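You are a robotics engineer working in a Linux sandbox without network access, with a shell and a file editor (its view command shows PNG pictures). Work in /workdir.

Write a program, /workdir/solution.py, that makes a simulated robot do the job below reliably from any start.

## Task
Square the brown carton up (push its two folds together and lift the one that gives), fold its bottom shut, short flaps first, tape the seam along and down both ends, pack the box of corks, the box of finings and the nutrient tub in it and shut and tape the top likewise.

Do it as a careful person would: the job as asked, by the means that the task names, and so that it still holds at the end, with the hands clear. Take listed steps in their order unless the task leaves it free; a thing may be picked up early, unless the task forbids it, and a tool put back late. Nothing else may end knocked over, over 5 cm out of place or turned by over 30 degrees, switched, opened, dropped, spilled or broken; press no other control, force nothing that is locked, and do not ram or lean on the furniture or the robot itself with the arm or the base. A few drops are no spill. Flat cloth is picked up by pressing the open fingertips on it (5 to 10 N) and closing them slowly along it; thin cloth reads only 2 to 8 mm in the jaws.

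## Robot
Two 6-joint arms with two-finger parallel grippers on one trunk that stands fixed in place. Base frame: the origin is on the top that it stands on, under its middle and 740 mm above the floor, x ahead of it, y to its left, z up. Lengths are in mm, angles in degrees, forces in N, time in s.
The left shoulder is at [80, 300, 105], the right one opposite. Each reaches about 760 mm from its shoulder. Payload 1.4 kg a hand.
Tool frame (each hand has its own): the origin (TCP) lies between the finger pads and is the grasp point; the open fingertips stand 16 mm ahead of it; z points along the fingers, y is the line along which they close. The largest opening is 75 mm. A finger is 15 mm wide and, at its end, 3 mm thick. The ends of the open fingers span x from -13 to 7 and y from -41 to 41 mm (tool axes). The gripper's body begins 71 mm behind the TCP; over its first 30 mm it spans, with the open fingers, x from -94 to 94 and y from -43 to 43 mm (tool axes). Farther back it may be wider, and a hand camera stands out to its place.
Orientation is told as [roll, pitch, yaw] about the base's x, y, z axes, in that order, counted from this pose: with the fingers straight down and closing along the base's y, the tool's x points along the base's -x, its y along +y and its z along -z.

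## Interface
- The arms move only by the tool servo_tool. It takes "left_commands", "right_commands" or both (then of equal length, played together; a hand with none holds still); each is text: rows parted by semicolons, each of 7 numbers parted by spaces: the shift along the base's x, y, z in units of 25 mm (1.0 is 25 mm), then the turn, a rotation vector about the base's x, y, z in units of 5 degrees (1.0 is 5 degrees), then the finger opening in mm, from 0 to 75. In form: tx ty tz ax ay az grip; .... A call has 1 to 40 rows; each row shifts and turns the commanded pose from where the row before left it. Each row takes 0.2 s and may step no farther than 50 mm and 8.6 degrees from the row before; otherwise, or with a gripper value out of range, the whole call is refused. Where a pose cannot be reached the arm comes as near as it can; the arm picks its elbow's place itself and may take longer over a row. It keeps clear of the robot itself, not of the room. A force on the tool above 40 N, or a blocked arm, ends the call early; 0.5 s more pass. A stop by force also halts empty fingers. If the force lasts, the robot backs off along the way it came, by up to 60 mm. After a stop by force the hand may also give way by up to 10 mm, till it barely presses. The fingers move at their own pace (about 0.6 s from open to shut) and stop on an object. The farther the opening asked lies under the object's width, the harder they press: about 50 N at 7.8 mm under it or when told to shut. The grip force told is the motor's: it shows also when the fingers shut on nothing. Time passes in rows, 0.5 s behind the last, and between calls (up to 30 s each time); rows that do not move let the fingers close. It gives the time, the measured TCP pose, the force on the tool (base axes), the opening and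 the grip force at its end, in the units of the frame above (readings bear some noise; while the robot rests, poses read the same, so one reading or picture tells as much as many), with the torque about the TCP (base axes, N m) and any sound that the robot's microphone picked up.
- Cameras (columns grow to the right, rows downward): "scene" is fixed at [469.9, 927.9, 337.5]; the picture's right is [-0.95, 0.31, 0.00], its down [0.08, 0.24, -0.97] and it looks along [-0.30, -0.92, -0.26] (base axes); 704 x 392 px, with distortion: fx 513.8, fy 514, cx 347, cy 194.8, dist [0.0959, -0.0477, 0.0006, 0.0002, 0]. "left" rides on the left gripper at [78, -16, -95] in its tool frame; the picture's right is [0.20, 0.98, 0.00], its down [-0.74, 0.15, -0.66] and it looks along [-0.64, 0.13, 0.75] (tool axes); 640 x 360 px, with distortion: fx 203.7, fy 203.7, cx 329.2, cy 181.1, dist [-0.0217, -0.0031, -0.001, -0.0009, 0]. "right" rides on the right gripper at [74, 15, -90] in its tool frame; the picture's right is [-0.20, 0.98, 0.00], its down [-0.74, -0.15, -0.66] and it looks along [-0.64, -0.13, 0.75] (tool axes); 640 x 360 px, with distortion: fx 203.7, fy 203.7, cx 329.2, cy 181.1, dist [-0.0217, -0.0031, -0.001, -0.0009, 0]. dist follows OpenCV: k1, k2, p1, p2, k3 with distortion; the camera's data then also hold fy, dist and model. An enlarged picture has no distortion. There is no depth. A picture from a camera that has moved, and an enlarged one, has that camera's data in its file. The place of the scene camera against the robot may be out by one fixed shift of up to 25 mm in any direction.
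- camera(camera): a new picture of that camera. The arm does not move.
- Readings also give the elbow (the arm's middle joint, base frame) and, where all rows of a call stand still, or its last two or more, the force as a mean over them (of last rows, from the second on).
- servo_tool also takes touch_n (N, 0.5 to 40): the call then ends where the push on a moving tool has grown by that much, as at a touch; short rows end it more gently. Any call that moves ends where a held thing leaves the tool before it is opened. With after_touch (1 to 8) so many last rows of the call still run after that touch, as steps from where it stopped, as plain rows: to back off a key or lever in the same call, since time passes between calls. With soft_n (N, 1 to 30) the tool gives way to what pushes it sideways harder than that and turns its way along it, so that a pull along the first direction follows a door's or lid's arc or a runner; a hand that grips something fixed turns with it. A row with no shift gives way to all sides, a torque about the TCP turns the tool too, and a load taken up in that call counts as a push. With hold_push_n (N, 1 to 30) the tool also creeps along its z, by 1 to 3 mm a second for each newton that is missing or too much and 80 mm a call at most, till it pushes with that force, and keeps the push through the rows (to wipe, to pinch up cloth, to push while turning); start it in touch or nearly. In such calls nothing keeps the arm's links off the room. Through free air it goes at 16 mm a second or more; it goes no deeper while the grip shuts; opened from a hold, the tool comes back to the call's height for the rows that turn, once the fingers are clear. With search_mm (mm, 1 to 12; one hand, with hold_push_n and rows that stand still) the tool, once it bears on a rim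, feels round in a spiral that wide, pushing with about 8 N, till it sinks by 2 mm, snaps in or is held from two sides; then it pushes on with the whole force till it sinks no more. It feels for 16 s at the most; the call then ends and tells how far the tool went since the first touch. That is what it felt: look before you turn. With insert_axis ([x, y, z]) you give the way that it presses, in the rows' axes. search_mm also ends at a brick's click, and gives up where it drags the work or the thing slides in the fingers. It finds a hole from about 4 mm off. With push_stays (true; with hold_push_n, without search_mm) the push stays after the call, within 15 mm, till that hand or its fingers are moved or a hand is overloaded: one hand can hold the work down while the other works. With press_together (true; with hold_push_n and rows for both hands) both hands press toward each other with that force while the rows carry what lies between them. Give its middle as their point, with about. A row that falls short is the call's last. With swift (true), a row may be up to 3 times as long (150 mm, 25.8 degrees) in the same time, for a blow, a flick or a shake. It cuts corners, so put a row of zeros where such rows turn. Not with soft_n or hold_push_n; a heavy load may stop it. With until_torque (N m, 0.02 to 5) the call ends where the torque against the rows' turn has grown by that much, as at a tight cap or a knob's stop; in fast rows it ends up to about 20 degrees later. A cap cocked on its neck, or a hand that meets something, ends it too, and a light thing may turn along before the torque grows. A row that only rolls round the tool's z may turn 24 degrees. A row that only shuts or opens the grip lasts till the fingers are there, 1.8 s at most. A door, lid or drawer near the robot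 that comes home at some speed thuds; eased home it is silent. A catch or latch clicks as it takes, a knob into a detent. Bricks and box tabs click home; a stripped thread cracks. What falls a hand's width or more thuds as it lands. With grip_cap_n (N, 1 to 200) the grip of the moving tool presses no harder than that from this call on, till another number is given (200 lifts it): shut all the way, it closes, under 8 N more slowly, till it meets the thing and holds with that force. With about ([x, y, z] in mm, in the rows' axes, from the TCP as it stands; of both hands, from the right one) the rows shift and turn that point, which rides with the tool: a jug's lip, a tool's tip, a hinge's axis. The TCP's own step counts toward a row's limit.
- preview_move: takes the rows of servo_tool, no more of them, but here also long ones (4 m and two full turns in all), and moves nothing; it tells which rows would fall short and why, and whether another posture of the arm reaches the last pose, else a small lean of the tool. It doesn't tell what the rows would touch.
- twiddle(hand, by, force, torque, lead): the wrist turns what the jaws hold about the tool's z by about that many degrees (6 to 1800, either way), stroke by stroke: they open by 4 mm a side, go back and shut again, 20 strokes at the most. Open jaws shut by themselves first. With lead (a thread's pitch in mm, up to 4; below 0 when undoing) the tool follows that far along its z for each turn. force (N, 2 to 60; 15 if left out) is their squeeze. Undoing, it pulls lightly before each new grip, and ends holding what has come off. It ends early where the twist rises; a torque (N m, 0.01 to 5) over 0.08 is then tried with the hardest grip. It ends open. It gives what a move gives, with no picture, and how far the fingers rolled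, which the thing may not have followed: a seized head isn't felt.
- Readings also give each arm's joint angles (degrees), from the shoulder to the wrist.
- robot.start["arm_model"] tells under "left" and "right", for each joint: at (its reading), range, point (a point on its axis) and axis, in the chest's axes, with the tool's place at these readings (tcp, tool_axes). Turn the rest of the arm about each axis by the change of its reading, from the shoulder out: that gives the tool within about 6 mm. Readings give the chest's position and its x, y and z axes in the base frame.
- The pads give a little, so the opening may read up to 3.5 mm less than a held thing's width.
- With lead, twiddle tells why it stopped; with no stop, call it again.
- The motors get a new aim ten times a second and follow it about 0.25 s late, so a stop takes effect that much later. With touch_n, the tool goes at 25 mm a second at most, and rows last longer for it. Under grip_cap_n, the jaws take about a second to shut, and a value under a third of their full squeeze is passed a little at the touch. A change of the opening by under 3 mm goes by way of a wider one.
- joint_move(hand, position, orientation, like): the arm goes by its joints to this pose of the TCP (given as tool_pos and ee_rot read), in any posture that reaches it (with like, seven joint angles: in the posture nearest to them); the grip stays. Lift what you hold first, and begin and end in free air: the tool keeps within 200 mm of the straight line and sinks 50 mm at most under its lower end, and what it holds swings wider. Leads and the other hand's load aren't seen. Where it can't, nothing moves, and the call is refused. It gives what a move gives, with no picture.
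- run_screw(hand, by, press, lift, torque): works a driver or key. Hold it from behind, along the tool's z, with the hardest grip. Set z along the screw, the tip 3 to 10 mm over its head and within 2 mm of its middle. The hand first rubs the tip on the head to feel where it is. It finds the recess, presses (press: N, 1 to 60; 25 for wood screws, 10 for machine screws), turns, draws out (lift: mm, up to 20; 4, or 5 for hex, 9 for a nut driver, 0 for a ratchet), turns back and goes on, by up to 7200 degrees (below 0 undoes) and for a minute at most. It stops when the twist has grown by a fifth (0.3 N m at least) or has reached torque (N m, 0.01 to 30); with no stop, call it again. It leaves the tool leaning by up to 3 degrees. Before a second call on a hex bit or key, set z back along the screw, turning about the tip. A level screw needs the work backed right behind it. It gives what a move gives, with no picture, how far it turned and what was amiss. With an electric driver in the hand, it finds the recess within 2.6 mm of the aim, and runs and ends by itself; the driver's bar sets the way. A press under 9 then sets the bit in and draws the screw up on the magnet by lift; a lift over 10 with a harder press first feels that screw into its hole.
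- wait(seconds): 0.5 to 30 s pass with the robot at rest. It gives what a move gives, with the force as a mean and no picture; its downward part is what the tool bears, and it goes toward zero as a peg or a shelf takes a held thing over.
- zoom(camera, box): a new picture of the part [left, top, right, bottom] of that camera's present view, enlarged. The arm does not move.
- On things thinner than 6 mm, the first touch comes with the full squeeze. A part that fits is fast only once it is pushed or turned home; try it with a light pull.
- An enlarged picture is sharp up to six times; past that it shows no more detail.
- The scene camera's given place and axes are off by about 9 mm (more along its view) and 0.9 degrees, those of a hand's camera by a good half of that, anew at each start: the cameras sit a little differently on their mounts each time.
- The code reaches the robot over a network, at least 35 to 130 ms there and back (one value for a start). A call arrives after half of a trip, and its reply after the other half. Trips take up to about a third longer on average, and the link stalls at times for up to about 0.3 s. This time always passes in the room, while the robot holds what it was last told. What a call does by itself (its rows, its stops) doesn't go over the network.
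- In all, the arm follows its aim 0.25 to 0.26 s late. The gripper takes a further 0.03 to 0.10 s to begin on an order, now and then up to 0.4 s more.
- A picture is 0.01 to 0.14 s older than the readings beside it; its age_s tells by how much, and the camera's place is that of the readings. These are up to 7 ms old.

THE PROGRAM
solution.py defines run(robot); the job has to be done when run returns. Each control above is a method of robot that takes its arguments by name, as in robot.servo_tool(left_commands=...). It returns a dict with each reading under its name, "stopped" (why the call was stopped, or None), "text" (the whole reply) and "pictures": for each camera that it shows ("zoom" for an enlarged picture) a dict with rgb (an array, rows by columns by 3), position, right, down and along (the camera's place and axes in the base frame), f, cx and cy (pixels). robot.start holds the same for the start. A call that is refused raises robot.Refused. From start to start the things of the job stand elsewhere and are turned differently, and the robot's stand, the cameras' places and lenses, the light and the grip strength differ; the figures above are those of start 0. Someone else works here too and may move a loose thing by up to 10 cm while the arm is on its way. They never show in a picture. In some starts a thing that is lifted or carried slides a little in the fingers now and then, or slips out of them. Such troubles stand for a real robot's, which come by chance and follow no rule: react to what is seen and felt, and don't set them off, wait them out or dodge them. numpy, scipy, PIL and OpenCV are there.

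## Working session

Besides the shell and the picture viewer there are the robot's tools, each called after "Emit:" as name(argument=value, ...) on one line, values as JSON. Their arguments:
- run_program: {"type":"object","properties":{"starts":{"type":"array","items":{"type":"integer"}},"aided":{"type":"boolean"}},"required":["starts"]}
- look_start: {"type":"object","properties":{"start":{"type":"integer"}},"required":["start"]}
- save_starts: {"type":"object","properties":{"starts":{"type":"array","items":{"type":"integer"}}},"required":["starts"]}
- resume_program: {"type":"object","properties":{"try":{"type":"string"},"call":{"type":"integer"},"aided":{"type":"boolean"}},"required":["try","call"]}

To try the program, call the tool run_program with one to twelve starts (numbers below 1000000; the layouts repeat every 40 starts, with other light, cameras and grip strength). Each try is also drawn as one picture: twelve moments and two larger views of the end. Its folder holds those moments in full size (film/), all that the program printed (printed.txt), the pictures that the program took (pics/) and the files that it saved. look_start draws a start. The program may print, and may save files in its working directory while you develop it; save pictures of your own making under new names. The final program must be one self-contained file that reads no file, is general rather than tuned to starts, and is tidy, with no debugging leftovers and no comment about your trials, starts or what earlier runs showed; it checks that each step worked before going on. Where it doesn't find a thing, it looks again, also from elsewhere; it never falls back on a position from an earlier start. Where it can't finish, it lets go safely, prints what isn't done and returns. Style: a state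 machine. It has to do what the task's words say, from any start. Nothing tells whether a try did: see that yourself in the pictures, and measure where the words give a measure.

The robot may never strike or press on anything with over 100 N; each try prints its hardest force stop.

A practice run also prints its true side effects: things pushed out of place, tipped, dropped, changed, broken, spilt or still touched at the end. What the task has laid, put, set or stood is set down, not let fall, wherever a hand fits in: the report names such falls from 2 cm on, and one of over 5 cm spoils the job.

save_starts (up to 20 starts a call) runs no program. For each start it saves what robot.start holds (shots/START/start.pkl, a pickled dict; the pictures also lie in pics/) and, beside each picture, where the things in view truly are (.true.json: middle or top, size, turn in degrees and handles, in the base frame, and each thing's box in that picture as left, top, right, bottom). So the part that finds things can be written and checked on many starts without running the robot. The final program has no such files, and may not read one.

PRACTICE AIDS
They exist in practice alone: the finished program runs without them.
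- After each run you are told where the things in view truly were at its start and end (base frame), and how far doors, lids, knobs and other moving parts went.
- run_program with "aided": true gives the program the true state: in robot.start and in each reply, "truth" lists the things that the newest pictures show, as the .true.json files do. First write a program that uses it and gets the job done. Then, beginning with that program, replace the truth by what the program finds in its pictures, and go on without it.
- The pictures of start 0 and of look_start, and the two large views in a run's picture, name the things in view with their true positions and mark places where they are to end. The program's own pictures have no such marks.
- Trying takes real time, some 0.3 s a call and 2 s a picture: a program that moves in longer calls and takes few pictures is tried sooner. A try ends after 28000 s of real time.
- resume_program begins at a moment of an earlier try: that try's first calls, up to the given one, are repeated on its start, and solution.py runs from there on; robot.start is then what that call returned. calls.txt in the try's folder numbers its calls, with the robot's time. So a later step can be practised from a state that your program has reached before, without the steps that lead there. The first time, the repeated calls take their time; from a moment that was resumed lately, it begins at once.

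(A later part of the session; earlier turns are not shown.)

```bash
cd /workdir && cat src/base.py src/bot.py
```

```text
import numpy as np, json, time, pickle, cv2
from scipy.spatial.transform import Rotation as Rot
np.set_printoptions(precision=1,suppress=True,linewidth=200)
DOWN=np.diag([-1.,1,-1])
A=lambda *x: np.array(x,float)
def rv(v): return Rot.from_rotvec(np.radians(v)).as_matrix()
def lg(R): return np.degrees(Rot.from_matrix(R).as_rotvec())
def Rx(a): return rv([a,0,0])
def Ry(a): return rv([0,a,0])
def Rz(a): return rv([0,0,a])
def unit(v): v=np.array(v,float); return v/np.linalg.norm(v)
def cs(a): return np.cos(np.radians(a))
def sn(a): return np.sin(np.radians(a))
def frame(z,x):
    z=unit(z); x=unit(np.array(x,float)-z*np.dot(x,z)); return np.c_[x,np.cross(z,x),z]
SIDE={'left':1,'right':-1}
LO=A(-148,-88,-88,-88,-88,-118); HI=A(148,118,85,88,88,118)
T0=np.array([[0,0,1],[0,1,0],[-1,0,0.]])
def ik(h,p,R):
    W=np.array(p)-166.3*R[:,2]-44*R[:,0]-A(60,300*SIDE[h],105)
    a1=np.arctan2(W[1],W[0]); c,s=np.cos(a1),np.sin(a1)
    M=np.array([[c,s,0],[-s,c,0],[0,0,1]])@R
    a5=np.arcsin(np.clip(M[1,2],-1,1)); ph=np.arctan2(-M[2,2],M[0,2])
    a6=np.arctan2(M[1,0],M[1,1])
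    r=np.hypot(W[0],W[1])-20-74*np.cos(ph); z=W[2]+74*np.sin(ph)
    d=np.hypot(r,z); L1=264; L2=252.24
    e=np.arccos(np.clip((d*d-L1*L1-L2*L2)/(2*L1*L2),-1,1))
    a2=np.arctan2(r,z)-np.arctan2(L2*np.sin(e),L1+L2*np.cos(e))
    a3=e-np.arctan2(245,60)
    q=np.degrees([a1,a2,a3,ph-a2-a3,a5,a6])
    return q,min((q-LO).min(),(HI-q).min(),(L1+L2-d)/2)
def joints(r,h):
    q=r[h+'_joint angles']; s=SIDE[h]
    return A(-s*q[0],q[1],q[3]-90,q[4],s*(q[5]-90),-s*q[6])
def fk(h,q,full=False):
    p=A(60,300*SIDE[h],105); R=Rz(q[0]); P=[p]; AX=[R[:,2]]
    p=p+R@A(20,0,0); R=R@Ry(q[1]); P+=[p]; AX+=[R[:,1]]
    p=p+R@A(0,0,264); R=R@Ry(q[2]); P+=[p]; AX+=[R[:,1]]
    p=p+R@A(245,0,60); R=R@Ry(q[3]); P+=[p]; AX+=[R[:,1]]
    p=p+R@A(74,0,0); R=R@Rz(q[4]); P+=[p]; AX+=[R[:,2]]
    R=R@Rx(q[5]); P+=[p]; AX+=[R[:,0]]
    p=p+R@A(166.3,0,-44)
    return (p,R@T0,P,AX) if full else (p,R@T0)
def pose(r,h): return np.array(r[h+'_tool_pos'],float), Rot.from_euler('xyz',r[h+'_ee_rot'],degrees=True).as_matrix()@DOWN
def rpy(R): return Rot.from_matrix(R@DOWN).as_euler('xyz',degrees=True)
def tool(head,pitch,roll=0): return Rz(head)@Ry(pitch)@Rx(roll)@T0
def tip(p,R,F=None,g=None): return (A(*p)-15*R[:,2],R,g,F)
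def wrap(a,n=360): return (a+n/2)%n-n/2
def hull(h,g):
    g=g/2; k=-16*SIDE[h]
    P=[(7,g+3,15),(-7,g+3,15),(7,g+10,-10),(-32,g+6,-10),(7,g+24,-36),(-55,g+24,-34),(-90,g+24,-40),(7,42+.75*g,-55),(-92,42+.75*g,-55),(-92,43,-80),(5,43,-80),(-72,20,-130),(-16,20,-130),(-80,35,-190),(-8,35,-190)]
    return A(*[(x,s*y,z) for x,y,z in P for s in (1,-1)],(103,k+11,-105),(103,k-11,-105),(88,k+11,-90),(88,k-11,-90),(40,k/2,-108))
KP=A(80,80,80,10,10,10)
def log(*a):
    with open('log.txt','a') as f: print(*a,file=f)
class Trouble(Exception): pass
def spheres(h,Q,g=75,held=None):
    """Centres (poses x balls x 3) and radii of balls that cover the arm."""
    Q=np.radians(np.atleast_2d(Q)); turn=lambda k,a: Rot.from_rotvec(np.outer(Q[:,k],np.eye(3)[a])).as_matrix(); out=[]; rad=[]
    def add(p,R,balls): B=A(*balls); out.append(p[:,None]+np.einsum('nij,kj->nki',R,B[:,:3])); rad.append(B[:,3])
    R=turn(0,2); p=A(60,300*SIDE[h],105)+R@A(20,0,0); R=R@turn(1,1); add(p,R,[(0,0,z,38) for z in (110,160,210,264)])
    p=p+R@A(0,0,264); R=R@turn(2,1); add(p,R,[(x,0,60,36) for x in (45,95,145,195,245)])
    p=p+R@A(245,0,60); R=R@turn(3,1); add(p,R,[(74,0,60,42),(35,0,35,35)])
    p=p+R@A(74,0,0); R=R@turn(4,2)@turn(5,0); add(p,R,[(x,0,0,34) for x in (-10,30,65)])
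    p=p+R@A(166.3,0,-44); R=R@T0; w=g/2; k=-16*SIDE[h]
    add(p,R,[(x,s*y,z,r) for s in (1,-1) for x,y,z,r in ((0,w+1,9,7),(-8,w+4,-10,14),(-10,w+10,-35,17),(-40,w+10,-35,17),(-75,w+12,-50,18),(-10,25+1.5*w,-62,20),(-45,25+1.5*w,-62,20),(-76,25+1.5*w,-62,20))]+[(-10,0,-65,20),(-76,0,-65,20),(88,k,-105,19),(55,k,-108,10),(25,k,-108,10)]+list(held or []))
    return np.concatenate(out,1),np.concatenate(rad)
def box_distance(X,c,half,yaw):
    d=np.abs((X-c)@Rz(yaw))-half; return np.linalg.norm(np.maximum(d,0),axis=-1)+np.minimum(d.max(-1),0)
FIXED=[(A(0,0,-488),A(2000,2000,500),0),(A(0,0,30),A(55,55,50),0),(A(-15,0,400),A(40,25,500),0),(A(-650,0,0),A(500,2000,2000),0)]
class Bot:
    def __init__(s,robot,Y=None):
        s.robot=robot; s.r=robot.start; s.Y={h:np.array(Y[h]) if Y else np.zeros(27) for h in SIDE}
        if STATE: s.r=pickle.loads(STATE)['r']
        s.cmd={}; s.aim={}; s.F={}; s.q={}; s.dir={}; s.point={h:A(0,0,12) for h in SIDE}; s.load={h:(0,A(0,0,0)) for h in SIDE}
        for h in SIDE: s.reset(h)
        s.g={h:75 for h in SIDE}; s.held={h:None for h in SIDE}; s.boxes={}
        s.T={}; s.n=-1; s.hist={}; s.mem={}
        if 'scene' in robot.start['pictures']: s.sc={k:v for k,v in robot.start['pictures']['scene'].items() if k!='rgb'}
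        if STATE: s.__dict__.update(pickle.loads(STATE)); s.n-=1
        s.upd(robot.start); s.sync()
    def sync(s):
        for h in SIDE: s.cmd[h]=true_pose(h,s.q[h],s.Y[h])
    def save(s):
        s.hist[s.n]=pickle.dumps({**{k:v for k,v in s.__dict__.items() if k not in ('robot','hist','r')},'r':{k:v for k,v in s.r.items() if k not in ('pictures','truth')}})
        pickle.dump(s.hist,open('state.pkl','wb'))
    def mark(s,tag=''): s.save(); log('== call',s.n,tag)
    def reset(s,h): s.cmd[h]=s.pose(h); s.q[h]=joints(s.r,h); s.aim[h]=fk(h,s.q[h]); s.F[h]=np.zeros(3); s.dir[h]=np.zeros(6)
    def upd(s,r):
        s.n+=1
        for t in r.get('truth') or []: s.T[t['name'].replace('brown carton ','')]=t
        s.seen=[t['name'].replace('brown carton ','') for t in r.get('truth') or []]
        if 'left_tool_pos' in r: s.r=r
        for l in r['text'].split('\n'):
            if not l.startswith(('time','left_','right_','chest','taken','stops so far','left joints allow','right joints allow')) and 'times; it has' not in l and 'heard: rip' != l.strip() and l.strip(): log('   >>',l[:250])
        return r
    def pose(s,h): return true_pose(h,joints(s.r,h),s.Y[h])
    def show(s,tag='',hs=('left','right')):
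        r=s.r; I=lambda v: ' '.join('%d'%round(x) for x in v); o=[]
        for h in ([hs] if isinstance(hs,str) else hs):
            (p,R),(p0,R0)=s.pose(h),s.cmd[h]; k=s.point[h]; o.append('%s(%s) e(%s) r(%s) F(%s) w%d'%(h[0].upper(),I(p+R@k),I(p+R@k-p0-R0@k),I(lg(R@R0.T)),I(r[h+'_wrist_force']),r[h+'_gripper_width']))
        log(tag,*o,'|',s.angles())
    def angles(s):
        o=[]
        for n,t in sorted(s.T.items()):
            if n not in s.seen or n in ('back wall',) or n=='right wall' and 'left wall' in s.seen: continue
            if 'now' in t and (abs(t['now'])>1.5): o.append(''.join(w[0] for w in n.split()[:2])+'=%d'%t['now'])
            elif n=='brown carton': o.append('C(%d %d %d) y%d t%d'%(*t['centre'],t['yaw'],t['tilt']))
            elif n=='inside': o.append('I(%d %d %d) y%d'%(*t['top'],t['yaw']))
        return ' '.join(o)
    def joints_for(s,h,p,R):
        q=read_joints(h,A(*p),R,s.Y[h]); return q,min((q-LO).min(),(HI-q).min(),q[2]+75)
    def go(s,left=None,right=None,step=25,rstep=6,**kw):
        """each: list of (p,R[,g[,F]]) waypoints"""
        W={h:(w if isinstance(w,list) else [w]) for h,w in (('left',left),('right',right)) if w is not None}
        path={h:[] for h in W}; worst={h:(0,) for h in W}
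        for k in range(max(len(w) for w in W.values())):
            seg={}; n=1
            for h,w in W.items():
                x=tuple(w[min(k,len(w)-1)])+(None,None); p0,R0=s.cmd[h]; p=p0 if x[0] is None else A(*x[0]); R=R0 if x[1] is None else x[1]
                if x[2] is not None: s.g[h]=x[2]
                F=np.zeros(3) if x[3] is None else A(*x[3])
                d=p-p0; a=lg(R@R0.T); seg[h]=(p0,R0,d,a,s.F[h],F); s.cmd[h]=(p,R)
                n=int(max(n,np.ceil(np.linalg.norm(d)/step-1e-6),np.ceil(np.linalg.norm(a)/rstep-1e-6),np.ceil(np.linalg.norm(F-s.F[h])/3))); s.F[h]=F
            for h,(p,R,d,a,F0,F1) in seg.items():
                for t in np.arange(1,n+1)/n:
                    q,m=s.joints_for(h,p+d*t,rv(a*t)@R); path[h].append((q,s.g[h],F0+(F1-F0)*t))
                    if m-4<worst[h][0]: worst[h]=(m-4,(p+d*t).round(),q.round())
        for h in W:
            if worst[h][0]<0: log('IK!',h,'margin %d'%(worst[h][0]+4),*worst[h][1:])
            if worst[h][0]<-14: s.sync(); raise Trouble('out of reach')
            X,rad=spheres(h,[x[0] for x in path[h]],s.g[h]); z=(X[...,2]-rad)[:,rad>15].min()
            if z<6: log('LOW!',h,round(z))
        B={h:spheres(h,np.array([x[0] for x in path[h]] if h in W else [s.q[h]])+s.Y[h][:6],s.g[h],s.held[h]) for h in SIDE}; (X,r1),(Z,r2)=B.values()
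        D=np.linalg.norm((X+s.Y['left'][12:15])[:,:,None]-(Z+s.Y['right'][12:15])[:,None],axis=-1)-r1[:,None]-r2
        if D.min()<8: log('NEAR!',round(D.min()),[int(k) for k in np.unravel_index(D.argmin(),D.shape)],[s.cmd[h][0].round() for h in SIDE])
        return s.play(path,**kw)
    def play(s,path,hold=0,ok=False,**kw):
        aims={h:[] for h in path}; N=max(len(w) for w in path.values())+hold
        for h,w in path.items():
            for q,g,F in w+w[-1:]*(N-len(w)):
                s.dir[h]=np.clip(s.dir[h]+(q-s.q[h])/.25,-1,1); s.q[h]=q
                p,R,P,AX=fk(h,q,True); pt=p+R@s.point[h]; mass,com=s.load[h]
                tq=np.array([(np.cross(pt-P[j],F)+np.cross(p+R@com-P[j],A(0,0,9.81*mass)))@AX[j] for j in range(6)])/1000
                tg=np.abs(gtorque(h,q)-tq)
                q=q+np.degrees(tq/KP)+FLEX*tq+s.dir[h]*(A(.38,.28,.28,.6,.7,.8)+A(.11,.11,.11,.3,.3,.3)*tg)-A(0,0,.22,0,0,0)
                aims[h].append((*fk(h,np.clip(q,LO+.5,HI-.5)),g))
        rows={h:[] for h in path}
        for i in range(N):
            d={h:np.r_[(aims[h][i][0]-s.aim[h][0])/25,lg(aims[h][i][1]@s.aim[h][1].T)/5] for h in path}
            n=int(max(max(np.linalg.norm(v[:3])/1.95,np.linalg.norm(v[3:])/1.7) for v in d.values()))+1
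            for h in path: rows[h]+=[' '.join('%.5f'%v for v in [*(d[h]/n),aims[h][i][2]])]*n; s.aim[h]=aims[h][i][:2]
        for i in range(0,len(rows[h]),40):
            r=s.upd(s.robot.servo_tool(**{h+'_commands':';'.join(rows[h][i:i+40]) for h in path},**kw))
            if r['stopped'] or 'out of reach' in r['text']:
                for h in path: s.reset(h)
                if not ok: raise Trouble('stopped')
                return r
        return r
    def clearance(s,h,Q):
        o='left' if h=='right' else 'right'; true=lambda k,Q: np.atleast_2d(Q)+s.Y[k][:6]
        X,rad=spheres(h,true(h,Q),s.g[h],s.held[h]); X=X+s.Y[h][12:15]; Z,zr=spheres(o,true(o,s.q[o]),s.g[o],s.held[o]); Z=Z[0]+s.Y[o][12:15]
        d=np.min([box_distance(X,*k) for k in FIXED+list(s.boxes.values())],0)
        d=np.minimum(d,(np.linalg.norm(X[:,:,None]-Z,axis=-1)-zr).min(-1)-15)
        own=np.minimum(box_distance(X[:,11:],A(60,300*SIDE[h],60),A(50,45,85),0),(np.linalg.norm(X[:,11:,None]-X[:,None,:4],axis=-1)-38).min(-1))
        d[:,11:]=np.minimum(d[:,11:],own+5)
        return (d-rad).min(1)
    def route(s,h,q1):
        q0=s.q[h]; wt=A(7,7,6,5.8,5.8,5.8); dist=lambda a,b: np.linalg.norm((a-b)*wt,axis=-1); c0,c1=s.clearance(h,[q0,q1])
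        def free(a,b):
            Q=np.linspace(a,b,int(dist(a,b)/18)+2)
            return (s.clearance(h,Q)>np.minimum(22,np.minimum(c0-3+.1*dist(Q,q0),c1-3+.1*dist(Q,q1)))).all()
        if free(q0,q1): return [q0,q1]
        rng=np.random.default_rng(0); t=rng.uniform(0,1,(400,1)).round(1)
        V=np.clip(q0+(q1-q0)*t+rng.normal(0,1,(400,6))*rng.uniform(3,35,(400,1)),np.maximum(LO+8,A(-100,-50,-65,-99,-75,-200)),np.minimum(HI-8,A(100,99,99,99,75,200)))
        V=V[s.clearance(h,V)>22]; V=V[np.argsort(dist(V,q0)+dist(V,q1))][:150]; first=[]; last=[]
        for v in V:
            a,b=free(q0,v),free(v,q1)
            if a and b: return [q0,v,q1]
            first+=[v]*int(a); last+=[v]*int(b)
            for u,w in ([(v,w) for w in last[:6]] if a else [(u,v) for u in first[:6]] if b else []):
                if free(u,w): return [q0,u,w,q1]
        log('ROUTE!',h,c0,c1); raise Trouble('no way')
    def move(s,h,p,R,g=None,F=None,speed=1):
        q1,m=s.joints_for(h,p,R)
        if m<4: log('IK!',h,'margin %d'%m,A(*p).round(),q1.round())
        if m<-5: raise Trouble('out of reach')
        if g is not None: s.g[h]=g
        V=s.route(h,q1); path=[]
        for a,b in zip(V,V[1:]): path+=[(q,s.g[h],np.zeros(3)) for q in np.linspace(a,b,int(np.linalg.norm((b-a)*A(1.1,1.1,1,.9,.9,.9))/7/speed)+2)[1:]]
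        s.cmd[h]=(A(*p),R); s.F[h]=np.zeros(3); return s.play({h:path})
    def grip(s,h,g,**kw): return s.go(**{h:(None,None,g)},**kw)
    def rel(s,h,d,**kw): return s.go(**{h:(s.cmd[h][0]+d,None)},**kw)
    def wait(s,t=.5): return s.upd(s.robot.wait(seconds=t))
    def cam(s,c): return s.upd(s.robot.camera(camera=c))['pictures'][c]
    def look(s,p,size=500,tag=''):
        if not hasattr(s,'sc'): s.sc=s.robot.start['pictures'].get('scene') or s.cam('scene')
        c=s.sc; d=A(*p)-c['position']; z=d@c['along']; u=c['cx']+c['f']*d@c['right']/z; v=c['cy']+c['f']*d@c['down']/z; w=min(350,c['f']*size/2/z); hh=w*392/704
        u=np.clip(u,w,704-w); v=np.clip(v,hh,392-hh)
        r=s.upd(s.robot.zoom(camera='scene',box=[int(u-w),int(v-hh),int(u+w),int(v+hh)])); s.mark('%s t=%d %s'%(tag,s.r['time'],s.angles()))
        return r['pictures'].get('zoom')
def run(robot):
    b=Bot(robot,CAL)
    try: main(b)
    except Trouble as e: log('TROUBLE!',e); b.show(); b.look((330,0,120),700)
```

```bash
cd /workdir && cat src/calib.py src/steps.py && cat mk.sh last.sh dry.py lib.py
```

```text
import scipy.sparse as sparse
MOUNT={'left':(A(78,-16,-95.5),rv([-34.38,-28.08,74.67])),'right':(A(78,16,-95),rv([-29.48,-36.15,96.78]))}
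TIPS=A([5,-38.5,13.8],[5,38.5,13.8])
FLEX=A(0,.04,.07,.15,.2,0); PLAY=A(0,.04,.03,.05,.18,0)
def gtorque(h,q):
    p,R,P,AX=fk(h,q,True)
    ms=[(2,1.47,(P[1]+P[2])/2),(3,.98,(P[2]+P[3])/2),(4,.47,P[3]*.25+P[4]*.75+AX[4]*45),(5,.4,P[4]+R[:,2]*5),(6,.75,P[4]+R[:,2]*75)]
    return np.array([sum(m*((c[0]-P[j][0])*AX[j][1]-(c[1]-P[j][1])*AX[j][0]) for k,m,c in ms if k>j) for j in range(6)])*.00981
def joint_err(y,tq): return y[:6]+(FLEX+y[15:21])*tq+(PLAY+y[21:27])*np.tanh(tq/.1)
def true_pose(h,q,y,tq=None):
    p,R=fk(h,q+joint_err(y,gtorque(h,q) if tq is None else tq)); return p+y[12:15],R
def cam_pose(h,q,y,tq=None):
    p,R=true_pose(h,q,y,tq); return p+R@(MOUNT[h][0]+y[6:9]),R@rv(y[9:12])@MOUNT[h][1]
def read_joints(h,p,R,y):
    q=ik(h,p-y[12:15],R)[0]; return q-joint_err(y,gtorque(h,q))
def lens(c,X):
    x=X[...,0]/X[...,2]; y=X[...,1]/X[...,2]
    if 'dist' in c:
        k1,k2,p1,p2,k3=c['dist']; r=np.minimum(x*x+y*y,5); s=1+k1*r+k2*r*r+k3*r**3
        x,y=x*s+2*p1*x*y+p2*(r+2*x*x),y*s+p1*(r+2*y*y)+2*p2*x*y
    return np.stack([c['f']*x+c['cx'],c.get('fy',c['f'])*y+c['cy']],-1)
def rays(c,uv):
    K=np.array([[c['f'],0,c['cx']],[0,c.get('fy',c['f']),c['cy']],[0,0,1]])
    n=cv2.undistortPointsIter(np.array(uv,float).reshape(-1,1,2),K,np.array(c.get('dist',np.zeros(5)),float),None,None,(1,20,0)).reshape(-1,2)
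    n=np.c_[n,np.ones(len(n))]; return n/np.linalg.norm(n,axis=1)[:,None]
def tip_pixels(h,c,y): return lens(c,(TIPS-MOUNT[h][0]-y[6:9])@(rv(y[9:12])@MOUNT[h][1]))
def find_tips(h,c,g):
    o=[]
    for u,v in tip_pixels(h,c,np.zeros(12)).astype(int):
        w=cv2.resize(g[v-35:v+40,u-40:u+40].astype(np.float32),None,fx=4,fy=4,interpolation=cv2.INTER_CUBIC)
        lo,hi=np.percentile(w,3),np.percentile(w,60)
        n,l,st,_=cv2.connectedComponentsWithStats((w<.5*(lo+hi)).astype(np.uint8)); k=1+np.argmax(st[1:,4])
        Y,X=np.nonzero(l==k); m=Y<Y.min()+8
        o.append([u-40+(X[m].mean()+.5)/4-.5,v-35+(Y[m].mean()+.5)/4-.5])
    return np.array(o),.5*(lo+hi)
def calibrate(shots):
    """shots: (hand, joints, picture)"""
    N=27; n=len(shots); tips={}; mask={}; off={'left':0,'right':N}
    for h in SIDE:
        pics=[c for k,_,c in shots if k==h]; g=np.percentile([c['rgb'][...,0] for c in pics],75,axis=0)
        tips[h],level=find_tips(h,pics[0],g); tips[h]=(tips[h],pics[0])
        mask[h]=(1-cv2.dilate((g<level).astype(np.uint8),np.ones((13,13))))*255
    F=[]
    for h,q,c in shots:
        k,d=cv2.SIFT_create(1500,contrastThreshold=.015,enable_precise_upscale=True).detectAndCompute(cv2.cvtColor(c['rgb'],cv2.COLOR_RGB2GRAY),mask[h])
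        F.append((rays(c,[x.pt for x in k]),np.sqrt(d/d.sum(1,keepdims=True))))
    TQ=[gtorque(h,q) for h,q,_ in shots]
    cam=lambda x,i: cam_pose(shots[i][0],shots[i][1],x[off[shots[i][0]]:][:N],TQ[i])
    x=np.zeros(2*N); C=[cam(x,i) for i in range(n)]; M=[]
    for i in range(n):
        for j in range(i):
            D=np.sqrt(np.maximum(0,2-2*F[i][1]@F[j][1].T)); a=D.argmin(1); two=np.partition(D,1,axis=1)[:,:2]
            I=np.nonzero((two[:,0]<.75*two[:,1])&(D.argmin(0)[a]==np.arange(len(a)))&(two[:,0]<.4))[0]
            u0,v0=F[i][0][I],F[j][0][a[I]]; u=u0@C[i][1].T; v=v0@C[j][1].T; t=unit(C[j][0]-C[i][0])
            ok=(np.abs(epipolar(u,v,t))<.2)&(u@t>v@t-.15)
            M.append(np.c_[np.full((len(I),2),(i,j)),u0,v0][ok])
    M=np.vstack(M); I,J=M[:,0].astype(int),M[:,1].astype(int)
    sig=np.r_[.5,.4,.5,3,3,4,4,4,4,.4,.4,.3,30,30,30,1e-4,.02,.05,.1,.15,1e-4,1e-4,.03,.03,.05,.08,1e-4]
    def prior(h,y):
        q=A(-8*SIDE[h],22,-10,78,0,0)
        return np.r_[y/sig,(tip_pixels(h,tips[h][1],y)-tips[h][0]).ravel()/.5,(true_pose(h,q,y)[0]-fk(h,q)[0]-A(2,0,-1))/A(3,3,1.5)]
    for sc in (.06,.03,.015,.008,.004,.003,.002,.002):
        C=[cam(x,i) for i in range(n)]; G=np.zeros((6*n,2*N)); H0=np.zeros((2*N,2*N)); g0=np.zeros(2*N)
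        for i in range(n):
            for k in off[shots[i][0]]+np.arange(N):
                y=x.copy(); y[k]+=1e-3; p,R=cam(y,i); G[6*i:6*i+6,k]=np.r_[p-C[i][0],np.radians(lg(R@C[i][1].T))]/1e-3
        for h,o in off.items():
            y=x[o:o+N]; r=prior(h,y); Jp=np.array([(prior(h,y+d)-r)/1e-3 for d in np.eye(N)*1e-3]); H0[o:o+N,o:o+N]=Jp@Jp.T; g0[o:o+N]=Jp@r
        P=np.array([c[0] for c in C]); R=np.array([c[1] for c in C])
        u=np.einsum('nij,nj->ni',R[I],M[:,2:5]); v=np.einsum('nij,nj->ni',R[J],M[:,5:8]); t=P[J]-P[I]
        e=epipolar(u,v,t); D=np.zeros((len(e),12))
        for k,d in enumerate(np.eye(3)):
            D[:,6+k]=(epipolar(u,v,t+d*1e-3)-e)/1e-3; D[:,k]=-D[:,6+k]
            D[:,3+k]=(epipolar(u+1e-6*np.cross(d,u),v,t)-e)/1e-6; D[:,9+k]=(epipolar(u,v+1e-6*np.cross(d,v),t)-e)/1e-6
        Js=sparse.csr_matrix((D.ravel(),(np.repeat(np.arange(len(e)),12),np.c_[6*I[:,None]+np.arange(6),6*J[:,None]+np.arange(6)].ravel())),shape=(len(e),6*n))@G
        dx=np.zeros(2*N)
        for _ in range(5):
            ee=e+Js@dx; w=1/(1+(ee/sc)**2)**2/min(sc*2.5,.02)**2
            dx=-np.linalg.solve(Js.T@(Js*w[:,None])+H0,Js.T@(w*e)+g0)
        x=x+dx
    good=np.abs(ee)<.004; hands=np.array([SIDE[s[0]] for s in shots]); kind=hands[I]+hands[J]
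    return {h:x[o:o+N] for h,o in off.items()},[int(good[kind==k].sum()) for k in (2,0,-2)],mask
def epipolar(u,v,t): return (np.cross(u,v)*t).sum(1)/np.sqrt((np.cross(t,u)**2).sum(1)+(np.cross(t,v)**2).sum(1))
def truth_pose(b):
    """front wall frame: x to bottom flaps, y A->B, z inward"""
    T={n:b.T[n] for n in b.seen}; a=T['left wall']['now'] if 'left wall' in T else T['right wall']['now'] if 'right wall' in T else 180-b.T['back wall']['now']
    d=A(0,cs(a),sn(a)); n=A(0,sn(a),-cs(a)); o=A(0,0,2); M={'front':A(0,0,0),'left':o+A(0,-110,0)+75*d-2*n,'right':o+A(0,110,0)+75*d+2*n,'back':2*o+150*d}; X=[]; Y=[]
    for k,t in T.items():
        w=k.split()
        if k=='brown carton': X.append(M['front']); Y.append(t['centre'])
        elif k=='inside': X.append(A(44.5,0,77)); Y.append(t['top'])
        elif w[-1]=='wall': X.append(M[w[0]]); Y.append(t['centre'])
        elif w[-1]=='flap': X.append(M[w[0]]+A((47 if w[0] in('left','right') else 50.5)*(1 if w[1]=='bottom' else -1),0,0)); Y.append(t['pivot'])
    X=A(*X); Y=A(*Y); R=Rot.align_vectors(Y-Y.mean(0),X-X.mean(0))[0].as_matrix(); p=Y.mean(0)-R@X.mean(0)
    return p,R,a,p+R@(o+75*d)
def lying(b): p,R,a,c=truth_pose(b); return A(*p[:2],12),np.degrees(np.arctan2(R[1,1],R[0,1]))
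def park(b,only=None):
    for n,dst in (('nutrient tub',(400,-480)),('box of finings',(320,-480)),('box of corks',(230,-480))):
        if only and only not in n: continue
        t=b.T[n]; p=A(*t['centre']); R=Rz(-90 if 'tub' in n else t['yaw']%180-180)@DOWN; p[2]+=8
        b.go(right=[(p+A(0,0,90),R,75),(p,R)],step=35,rstep=8); b.grip('right',0,grip_cap_n=20)
        d=A(*dst,p[2]-12); b.go(right=[(p+A(0,0,90),R),(d+A(0,0,100),R),(d,R)],step=25); b.grip('right',75,grip_cap_n=200); b.rel('right',A(0,0,100))
def drag(b,C1,y1):
    C,y0=lying(b)
    at=lambda t,v: C+(C1-C)*t+Rz(y0+(y1-y0)*t-90)@A(*v)
    def both(t,z,n=0,f=0): return {h:tip(at(t,v)+A(0,0,z),tool(-25*SIDE[h],85),A(0,0,-n)+f*unit(at(t+.01,v)-at(t,v)),0) for h,v in (('left',(30,220,11)),('right',(0,-70,8)))}
    b.go(**both(0,50),step=40); b.go(**both(0,0),step=15); b.go(**both(0,0,6))
    w=[both(t,0,6,3) for t in (.1,.25,.5,.75,1)]+[both(1,0,6,3)]*2
    b.show('press'); b.go(**{h:[x[h] for x in w] for h in SIDE},step=14); b.show('dragged'); w=[both(1,0),both(1,15),both(1,70)]
    b.go(**{h:[x[h] for x in w] for h in SIDE},step=14); b.look(C1,600)
def square(b):
    C,yaw=lying(b); Q=Rz(yaw-90); W=lambda *v: C+Q@A(*v)
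    RR=tool(min(yaw,102),31,90); RL=lambda pt: tool(yaw-180,pt)
    b.go(left=tip(W(0,280,50),RL(60),None,60),right=tip(W(0,-130,60),RR),rstep=8)
    b.go(left=tip(W(0,280,3),RL(60)),right=tip(W(0,-125,-1),RR),step=15,hold=1); b.show('down')
    def arc(a,f,pt=58): return dict(right=tip(W(0,-116,0),RR,Q@A(0,f*.9,-3)),left=tip(W(0,121+150*cs(a)+2*sn(a),150*sn(a)-4-8*sn(a)),RL(pt),Q@A(0,-f,0)))
    for a,f in ((2,3),(2.5,10),(3,17),(4.5,23),(7,25),(12,24),(18,18),(28,11),(45,6)):
        b.go(**arc(a,f),step=6)
    b.show('lifted')
    for a,pt in ((65,50),(90,45),(115,45),(133,45)):
        b.go(**arc(a,3,pt),step=10)
    b.show('over'); b.look(W(0,0,60),600); b.wait(3)
    b.go(left=[arc(a,0,45)['left'] for a in (115,100,85,70)],right=[tip(W(0,-116,0),RR)]*3+[tip(W(0,-150,15),RR)],step=15); b.show('free')
    b.go(right=(A(400,-330,130),tool(30,70)),left=tip(W(0,150,50),RL(45)),step=35,rstep=8)
    K=W(330,114,0); b.go(left=[tip(K+Rz(a)@Q@A(-330,0,45),Rz(a)@RL(45)) for a in (0,5,10,16,10)],step=12); b.look(W(0,-60,60),600)
def stand(b,C1,psi):
    t=b.T['back wall']; yaw=lying(b)[1]; Q=Rz(yaw-90); p=A(*t['centre'])+Q@A(111,20,0); R=tool(yaw+90+56,0,-90)
    b.boxes['carton']=(A(*t['centre'][:2],90),A(130,130,80),yaw-90); b.rel('left',Q@A(0,30,30))
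    b.move('left',p+Q@A(50,0,0),R,40)
    b.go(left=(p,R),step=15); b.grip('left',0); b.show('grip','left'); b.look(p,600)
    Q1=Rz(psi+90)@Ry(-90); p1=C1+A(0,0,128)+Q1@A(111,20,77); w=[]
    for t in np.linspace(0,1,10):
        th=90*t; x=p+(p1-p)*t; x[2]=12+239*sn(th)+(p[2]-12)*cs(th)+8
        w.append((x,Rz(yaw-90+(psi+180-yaw)*t)@Ry(-th)@Q.T@R))
    b.load['left']=(.09,A(0,0,0))
    b.go(left=w[:6],step=15,rstep=5); b.show('mid','left'); b.look(p1-A(0,0,80),600)
    b.go(left=w[6:],step=15,rstep=5); b.show('up','left'); b.look(p1-A(0,0,80),600)
    b.load['left']=(0,A(0,0,0))
    b.go(left=(p1-A(0,0,2),None),step=5); b.show('set','left'); b.grip('left',50); b.rel('left',A(0,0,50)); b.look(p1-A(0,0,80),600)
def standing(b):
    p,R,a,c=truth_pose(b); psi=wrap(np.degrees(np.arctan2(R[1,1],R[0,1])),180); b.boxes['carton']=(c,A(114,79,128),psi); return c+A(0,0,50.5),psi
RO=A(183,37,-7); GUN=[(80,-23,-7,58),(150,15,-7,32),(183,37,-7,28),(-40,0,-7,20),(-95,0,-7,20)]
def fetch(b,c,yaw):
    G=Rz(yaw); p=c+G@A(-42,-17,-7); R=G@frame((0,0,-1),(1,0,0))
    b.move('left',p+A(0,0,80),R,60); b.go(left=(p,R),step=15,hold=1); b.grip('left',0); b.show('grip','left')
    b.load['left']=(.4,A(50,0,0)); b.go(left=(p+A(0,0,100),R),step=15); b.point['left']=RO; b.held['left']=GUN
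def roller(C,psi,x,z,ph,fx=0,fz=0,y=0):
    Q=Rz(psi); R=Q@Ry(-ph)@frame((0,-1,0),(0,0,-1)); return (C+Q@A(x,y,z)-R@RO,R,None,Q@A(fx,0,fz))
#!/bin/bash
# mk.sh START [RUNNUMBER CALL] < experiment : builds solution.py with cached calibration (CAL) and saved Bot state (at b.look/b.mark)
{ cat src/base.py src/calib.py src/bot.py src/steps.py; python3 -c "
import json,pickle
print('CAL=',json.load(open('cal.json')).get('$1'))
print('STATE=',pickle.load(open('runs/$2_start$1/state.pkl','rb'))[int('$3')] if '$2' else None)"; cat; } > solution.py; python3 -m py_compile solution.py
python3 dry.py $1
#!/bin/bash
# last.sh cols scale : montage of last run's own pictures
D=$(ls -d runs/* | tail -1); echo $D
python3 mont.py pics/a.png ${1:-3} ${2:-0.7} $(ls $D/pics/*.png | grep -v /000_)
import os,pickle,sys
src=open('/workdir/solution.py').read(); os.makedirs('/tmp/dry',exist_ok=True); os.chdir('/tmp/dry'); open('log.txt','w'); G={}; exec(src,G)
class Fake:
    Refused=Exception
    def __init__(s):
        s.start=pickle.load(open('/workdir/shots/%s/start.pkl'%sys.argv[1],'rb'))
        if G['STATE']: S=pickle.loads(G['STATE']); s.start.update(S['r'],truth=[S['T'][n] for n in S['seen']])
        else:
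            import json; s.start['truth']=sum((json.load(open('/workdir/shots/%s/pics/000_%s.true.json'%(sys.argv[1],c)))['things'] for c in ('left','right','scene')),[])
        s.start.update(text='',stopped=None)
    def __getattr__(s,n): return lambda **k: s.start
G['run'](Fake()); print('dry:',''.join(l for l in open('log.txt') if '!' in l) or 'ok')
STATE=None
for f in ('base','calib','bot','steps'): exec(open('/workdir/src/%s.py'%f).read())
def m(h,p,R,tag='',g=0):
    q,mg=ik(h,A(*p),R); X,r=spheres(h,q,g or 0); z=(X[0,:,2]-r)[r>15]; print(tag,h[0],A(*p).round(),q.round(),'m%d'%mg,'low %d'%z.min())
```

```bash
cd /workdir && for r in 026 028 029 030 031 036 038 039; do echo "#### $r"; sed -n '/^def main/,$p' runs/${r}_start11/solution.py | cut -c1-400; done; cat ortho.py; cat tr.py
```

```text
#### 026
def main(b):
    C,psi=A(327,23.9,188.9),5.7
    b.move('right',A(330,-290,250),tool(40,40),0)
    P=lambda C,psi,*v: C+Rz(psi)@A(*v)
    b.move('left',P(C,psi,-35,77,105),tool(psi,22),50)
    b.go(left=(P(C,psi,-20,77,58),tool(psi,35)),step=12,hold=1); b.grip('left',0); b.show('pinch','left')
    C1,p1=A(320,0,188.9),-75
    b.go(left=[(P(C+(C1-C)*t,psi+(p1-psi)*t,-20,77,60),tool(psi+(p1-psi)*t,35)) for t in np.linspace(0,1,9)],step=12,rstep=4,hold=1); b.show('turned','left')
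    b.grip('left',40); b.go(left=(P(C1,p1,-50,77,110),tool(p1,22)))
    b.go(left=(P(C1,p1,-170,0,100),tool(p1+15,35),0)); b.look(C1,500)
    C,psi=standing(b)
    if abs(psi-p1)>40: C,psi=C1,p1
    log(C,psi)
    def both(x,z,pt): return dict(left=tip(P(C,psi,-x,0,z),tool(psi+10,pt)),right=tip(P(C,psi,x,0,z),tool(psi+180-25,pt)))
    b.go(**both(140,62,40))
    for x,z,pt in ((118,60,40),(100,56,42),(80,45,45),(60,20,50),(55,-5,55),(62,-28,60),(70,-40,64),(76,-48,66)):
        b.go(**both(x,z,pt),step=8,hold=1); b.show('')
    b.look(C,500); b.wait(3); b.show()
    w=[both(*v) for v in ((65,0,55),(80,50,45),(130,90,35))]
    b.go(**{h:[x[h] for x in w] for h in SIDE},step=15); b.look(C,500); b.wait(5); b.show('later'); b.cam('left'); b.mark()
#### 028
def main(b):
    C,psi=A(325,-8,189),-75
    P=lambda C,psi,*v: C+Rz(psi)@A(*v)
    def both(x,z,pt): return dict(left=tip(P(C,psi,-x,0,z),tool(psi+10,pt)),right=tip(P(C,psi,x,0,z),tool(psi+180-25,pt)))
    def run(*v,**k):
        w=[both(*x) for x in v]; b.go(**{h:[x[h] for x in w] for h in SIDE},**k); log(b.r['time'],b.angles())
    run((140,62,40),(118,60,40),(100,56,42),(80,45,45),(65,20,48),(62,-5,50),(66,-28,55),step=10,hold=1)
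    for t in (0,3,10,30,30):
        if t: run((66,-28,55),step=15); b.wait(t); log('dwell',t,b.angles())
        run((75,20,48),(100,60,42),step=15,hold=3)
    for t in (3,30):
        run((66,-28,55),(82,-48,60),step=15); b.wait(t); b.show('dwell')
        run((66,-20,55),(90,50,42),step=15,hold=3)
    run((66,-28,55),(82,-48,62),(100,-50,66),step=15); b.wait(3); b.show('dwell'); b.look(C,400)
    run((66,-20,55),(90,50,42),step=15,hold=3); b.wait(30); b.look(C,400)
#### 029
def main(b):
    C,psi=standing(b)
    P=lambda C,psi,*v: C+Rz(psi)@A(*v)
    b.go(right=(A(330,-230,270),tool(55,35),60),left=(P(C,psi,-50,77,110),tool(psi,22),50))
    b.go(left=(P(C,psi,-20,77,60),tool(psi,30)),step=12,hold=1); b.grip('left',0); b.show('pinch','left')
    C1,p1=A(335,50,188.9),10
    b.go(left=[(P(C+(C1-C)*t,psi+(p1-psi)*t,-20,77,62),tool(psi+(p1-psi)*t,30)) for t in np.linspace(0,1,9)],step=12,rstep=4,hold=1); b.show('turned','left')
    b.grip('left',40); b.go(left=(P(C1,p1,-40,77,105),tool(p1,18)))
    b.go(left=(P(C1,p1,0,150,100),tool(p1-60,20),0)); b.look(C1,500)
    C,psi=standing(b)
    if abs(psi-p1)>40: C,psi=C1,p1
    log(C,psi); Q=Rz(psi)
    def both(y,z,f=0): return dict(left=tip(P(C,psi,30,y+12,z),tool(psi-60,18),A(0,0,-f)),right=tip(P(C,psi,60,-y-21,z),tool(psi+45,35),A(0,0,-f)))
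    b.go(**both(100,60))
    for y,z in ((78,60),(60,56),(45,45),(33,25),(30,6)):
        b.go(**both(y,z),step=8,hold=1); b.show('')
    b.go(**both(30,6,4)); b.show('press'); b.look(C,500); b.wait(2)
    RR=tool(psi+45,35)
    b.go(right=[tip(P(C,psi,60,-51,20),RR),tip(P(C,psi,65,0,24),RR),tip(P(C,psi,65,0,8),RR),tip(P(C,psi,65,0,6),RR,A(0,0,-7))],step=8,hold=1); b.show('hold'); b.look(C,500)
    b.go(left=[tip(P(C,psi,30,46,20),tool(psi-60,18)),tip(P(C,psi,20,130,40),tool(psi-70,22))],step=12); b.show('alone'); b.look(C,500)
#### 030
def main(b):
    P=lambda C,psi,*v: C+Rz(psi)@A(*v)
    C,psi=A(335,48,189.2),10.4; Q=Rz(psi); RR=tool(psi+45,33); RL=tool(psi-55,20)
    def both(a,f,out=0,r=64):
        y=75-r*sn(a)+4*cs(a)+out; z=r*cs(a)+8*sn(a)
        return dict(left=tip(P(C,psi,30,y+3,z),RL,Q@A(0,-cs(a),-sn(a))*f),right=tip(P(C,psi,55,-y-26,z),RR,Q@A(0,cs(a),-sn(a))*f))
    b.go(**both(0,0,25)); b.point['right']=A(0,31,12)
    for a in (0,10,20,30,40,50,60,75,88):
        b.go(**both(a,min(1+a*.3,4+.03*a)),step=8,hold=1); b.show('%d'%a)
    b.go(**both(90,9)); b.show('press'); b.look(C,500); b.wait(2)
    b.go(left=tip(P(C,psi,15,45,8),RL,A(0,0,-9)),step=8,hold=1); b.show('back')
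    b.point['right']=A(0,0,12)
    b.go(right=[tip(P(C,psi,60,-45,18),RR),tip(P(C,psi,65,0,22),RR,A(0,0,-2)),tip(P(C,psi,65,0,8),RR,A(0,0,-4)),tip(P(C,psi,65,0,8),RR,A(0,0,-14))],step=8,hold=1); b.show('hold'); b.look(C,500)
    b.go(left=[tip(P(C,psi,15,48,20),RL),tip(P(C,psi,10,130,40),RL)],step=12); b.show('alone'); b.look(C,500)
#### 031
def main(b):
    C,psi=A(334,52,192),10.3; g=lambda *v: roller(C,psi,*v); b.boxes['carton']=(C-A(0,0,90),A(114,79,90),psi)
    t=b.T['red tape gun']; log(t); fetch(b,A(*t['centre']),t['yaw'])
    b.move('left',*g(-150,40,-20)[:2]); b.go(left=g(-145,-42,-20),step=12,hold=1); b.show('pre','left'); b.look(C,450)
    for v in ((-126,-42,-20,0,0),(-126,-42,-20,5,0),(-126,-28,-20,5,2),(-126,-14,-20,5,2),(-126,0,-20,5,2)):
        b.go(left=g(*v),step=6,hold=2); b.show('wall','left')
    b.look(C,450)
    for v in ((-122,9,-22,5,-3),(-112,12,-25,3,-5),(-90,12,-25,3,-5),(-75,12,-25,3,-5)):
        b.go(left=g(*v),step=6,hold=2); b.show('top','left')
    b.look(C,450); log(b.seen)
#### 036
def main(b):
    C,psi=A(334,52,192),10.3; g=lambda *v: roller(C,psi,*v); Q=Rz(psi); W=lambda *v: C+Q@A(*v)
    def do(*v):
        b.go(left=g(*v),step=4,hold=0); p,R=b.pose('left'); log(v,((p+R@RO-C)@Rz(psi)).round(),b.r['left_wrist_force'],'RIP'*('heard' in b.r['text']))
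    R0=tool(psi+45,33); R1=tool(psi+80,30)
    do(-62,6,-15,0,-3); R0=tool(psi+55,25); R1=tool(psi+80,25); b.go(right=[tip(W(65,0,3),R0),tip(W(70,-10,25),R0)],step=8,hold=2); b.show('lift','right'); b.look(C,300)
    b.go(right=[tip(W(50,-55,25),R1),tip(W(30,-58,2),R1),tip(W(30,-58,0),R1,A(0,0,-14))],step=10,hold=2); b.show('side','right')
    for x in (-40,-25,-10): do(x,6,-20,0,-8)
    b.look(C,300)
    for x in (5,20,35,50,65,80,95): do(x,6,-20-x*.2,0,-8)
    b.look(C,300)
#### 038
def main(b):
    C,psi=A(334,52,192),10.3; g=lambda *v: roller(C,psi,*v); Q=Rz(psi); W=lambda *v: C+Q@A(*v)
    def do(*v):
        b.go(left=g(*v),step=4,hold=0); p,R=b.pose('left'); log(v,((p+R@RO-C)@Rz(psi)).round(),b.r['left_wrist_force'],'RIP'*('heard' in b.r['text']),b.angles()[:30])
    for v in ((106,5,-45,0,-7),(115,4,-48,0,-3),(124,0,-50,0,-1),(129,-14,-50,0,0),(125,-15,-50,-3,0),(123,-15,-50,-6,0),(123,-30,-50,-6,0),(123,-45,-50,-6,0),(123,-60,-50,-6,0)): do(*v)
    b.look(W(110,0,-20),300)
    for v in ((123,-60,-40,-6,0),(123,-60,-30,-6,0),(125,-60,-20,-6,0)): do(*v)
    b.look(W(110,0,-20),300)
    for v in ((125,-60,-20,0,0),(150,-70,-20,0,0),(180,-70,-20,0,0)): do(*v)
    b.look(W(110,0,-20),300)
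#### 039
def main(b):
    C,psi=A(327,50,192),12; Q=Rz(psi); W=lambda *v: C+Q@A(*v)
    b.go(left=roller(C,psi,180,40,-20)); R1=tool(psi+80,25)
    b.go(right=[tip(W(30,-58,3),R1),tip(W(30,-58,25),R1),tip(W(10,-150,30),R1)],step=12)
    G=Rz(-176); p=A(329,363,41)+G@A(-42,-17,-7); R=G@frame((0,0,-1),(1,0,0))
    b.move('left',p+A(0,0,80),R); b.point['left']=A(0,0,12); b.go(left=(p,R),step=10,hold=1); b.show('gun','left'); b.load['left']=(0,A(0,0,0)); b.held['left']=None
    b.go(left=(p,R)); b.grip('left',60); b.go(left=(p+A(0,0,90),R)); b.boxes['gun']=(A(329,363,41),A(154,63,29),-176)
    def both(c,psi,roll,out,f,hd=0,pt=0,lp=30):
        Q=Rz(psi); return dict(left=tip(c+Q@A(0,79+out+7*sn(lp),0),tool(-75,lp),Q@A(0,-f,0),0),right=tip(c+Q@A(0,-79-out-26*sn(pt),0),tool(psi+90+hd,pt,roll),Q@A(0,f,0),50))
    def run(w,**k): b.go(**{h:[x[h] for x in w] for h in SIDE},**k); b.show()
    c=W(0,0,-58); w=both(c,psi,-90,25,0,-17,6)
    b.move('right',*w['right'][:3]); b.move('left',*w['left'][:3]); b.look(c,600)
    run([both(c,psi,-90,0,0,-17,6),both(c,psi,-90,0,7,-17,6)],step=8,hold=1)
    c1=A(335,40,205)
    run([both(c+A(0,0,20),psi,-90,0,7,-17,4),both(c1,-8,-90,0,7)],step=10,rstep=4,hold=1)
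    run([both(c1,-8,r,0,7) for r in (-60,-30,0)],rstep=6); b.look(c,600)
    run([both(c1,-8,r,0,7) for r in (30,60,90)],rstep=6,hold=1)
    c2=A(335,40,70)
    run([both(c2,-8,90,0,7,0,24,35)],step=10,hold=1); b.look(c,600)
    run([both(c2,-8,90,0,0,0,24,35),both(c2+A(0,0,20),-8,90,30,0,0,24,35)],step=10); b.look(c,600)
import numpy as np, json, cv2
def load(f):
    c=json.load(open(f.replace('.png','.json'))); c['rgb']=cv2.imread(f)[:,:,::-1]; return c
def proj(c,P):
    P=np.asarray(P,float)-c['position']; x=P@np.array(c['right']);y=P@np.array(c['down']);z=P@np.array(c['along']); x=x/z;y=y/z
    if 'dist' in c:
        k1,k2,p1,p2,k3=c['dist']; r=x*x+y*y; s=1+k1*r+k2*r*r+k3*r**3
        x,y=x*s+2*p1*x*y+p2*(r+2*x*x),y*s+p1*(r+2*y*y)+2*p2*x*y
    return np.stack([c['f']*x+c['cx'],c.get('fy',c['f'])*y+c['cy']],-1)
def ortho(c,o,yaw,ext,res,grid=20):
    u=np.arange(ext[0],ext[1],res);v=np.arange(ext[3],ext[2],-res);U,V=np.meshgrid(u,v);a=np.radians(yaw)
    P=np.stack([o[0]+U*np.cos(a)-V*np.sin(a),o[1]+U*np.sin(a)+V*np.cos(a),0*U+o[2]],-1)
    m=proj(c,P).astype(np.float32); im=cv2.remap(np.ascontiguousarray(c['rgb']),m[...,0],m[...,1],cv2.INTER_CUBIC)
    if grid:
        g=im.copy()
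        for x in range(int(np.ceil(ext[0]/grid))*grid,int(ext[1]),grid):
            i=int((x-ext[0])/res); cv2.line(g,(i,0),(i,9999),(0,255,255)); cv2.putText(im,str(x),(i,10),0,.35,(255,255,255))
        for y in range(int(np.ceil(ext[2]/grid))*grid,int(ext[3]),grid):
            i=int((ext[3]-y)/res); cv2.line(g,(0,i),(9999,i),(0,255,255)); cv2.putText(im,str(y),(0,i),0,.35,(255,255,255))
        im=(im*.75+g*.25).astype(np.uint8)
    return im
def save(f,im): cv2.imwrite(f,im[:,:,::-1] if im.ndim==3 else im)
import json,glob,sys
def things(s):
    d={}
    for f in glob.glob(f'shots/{s}/pics/*.true.json'):
        for t in json.load(open(f))['things']:
            d[t['name']]=t
    return d
if __name__=='__main__':
  for s in range(40):
    d=things(s)
    print(s,end=' ')
    for n,t in sorted(d.items()):
        if 'moves' in t: continue
        print('|',n.replace('brown ','').replace('box of ','')[:9],[int(x) for x in t.get('centre',t.get('top'))],[int(x) for x in t['size']],int(t['yaw']),t.get('tilt'),end=' ')
    print()
```

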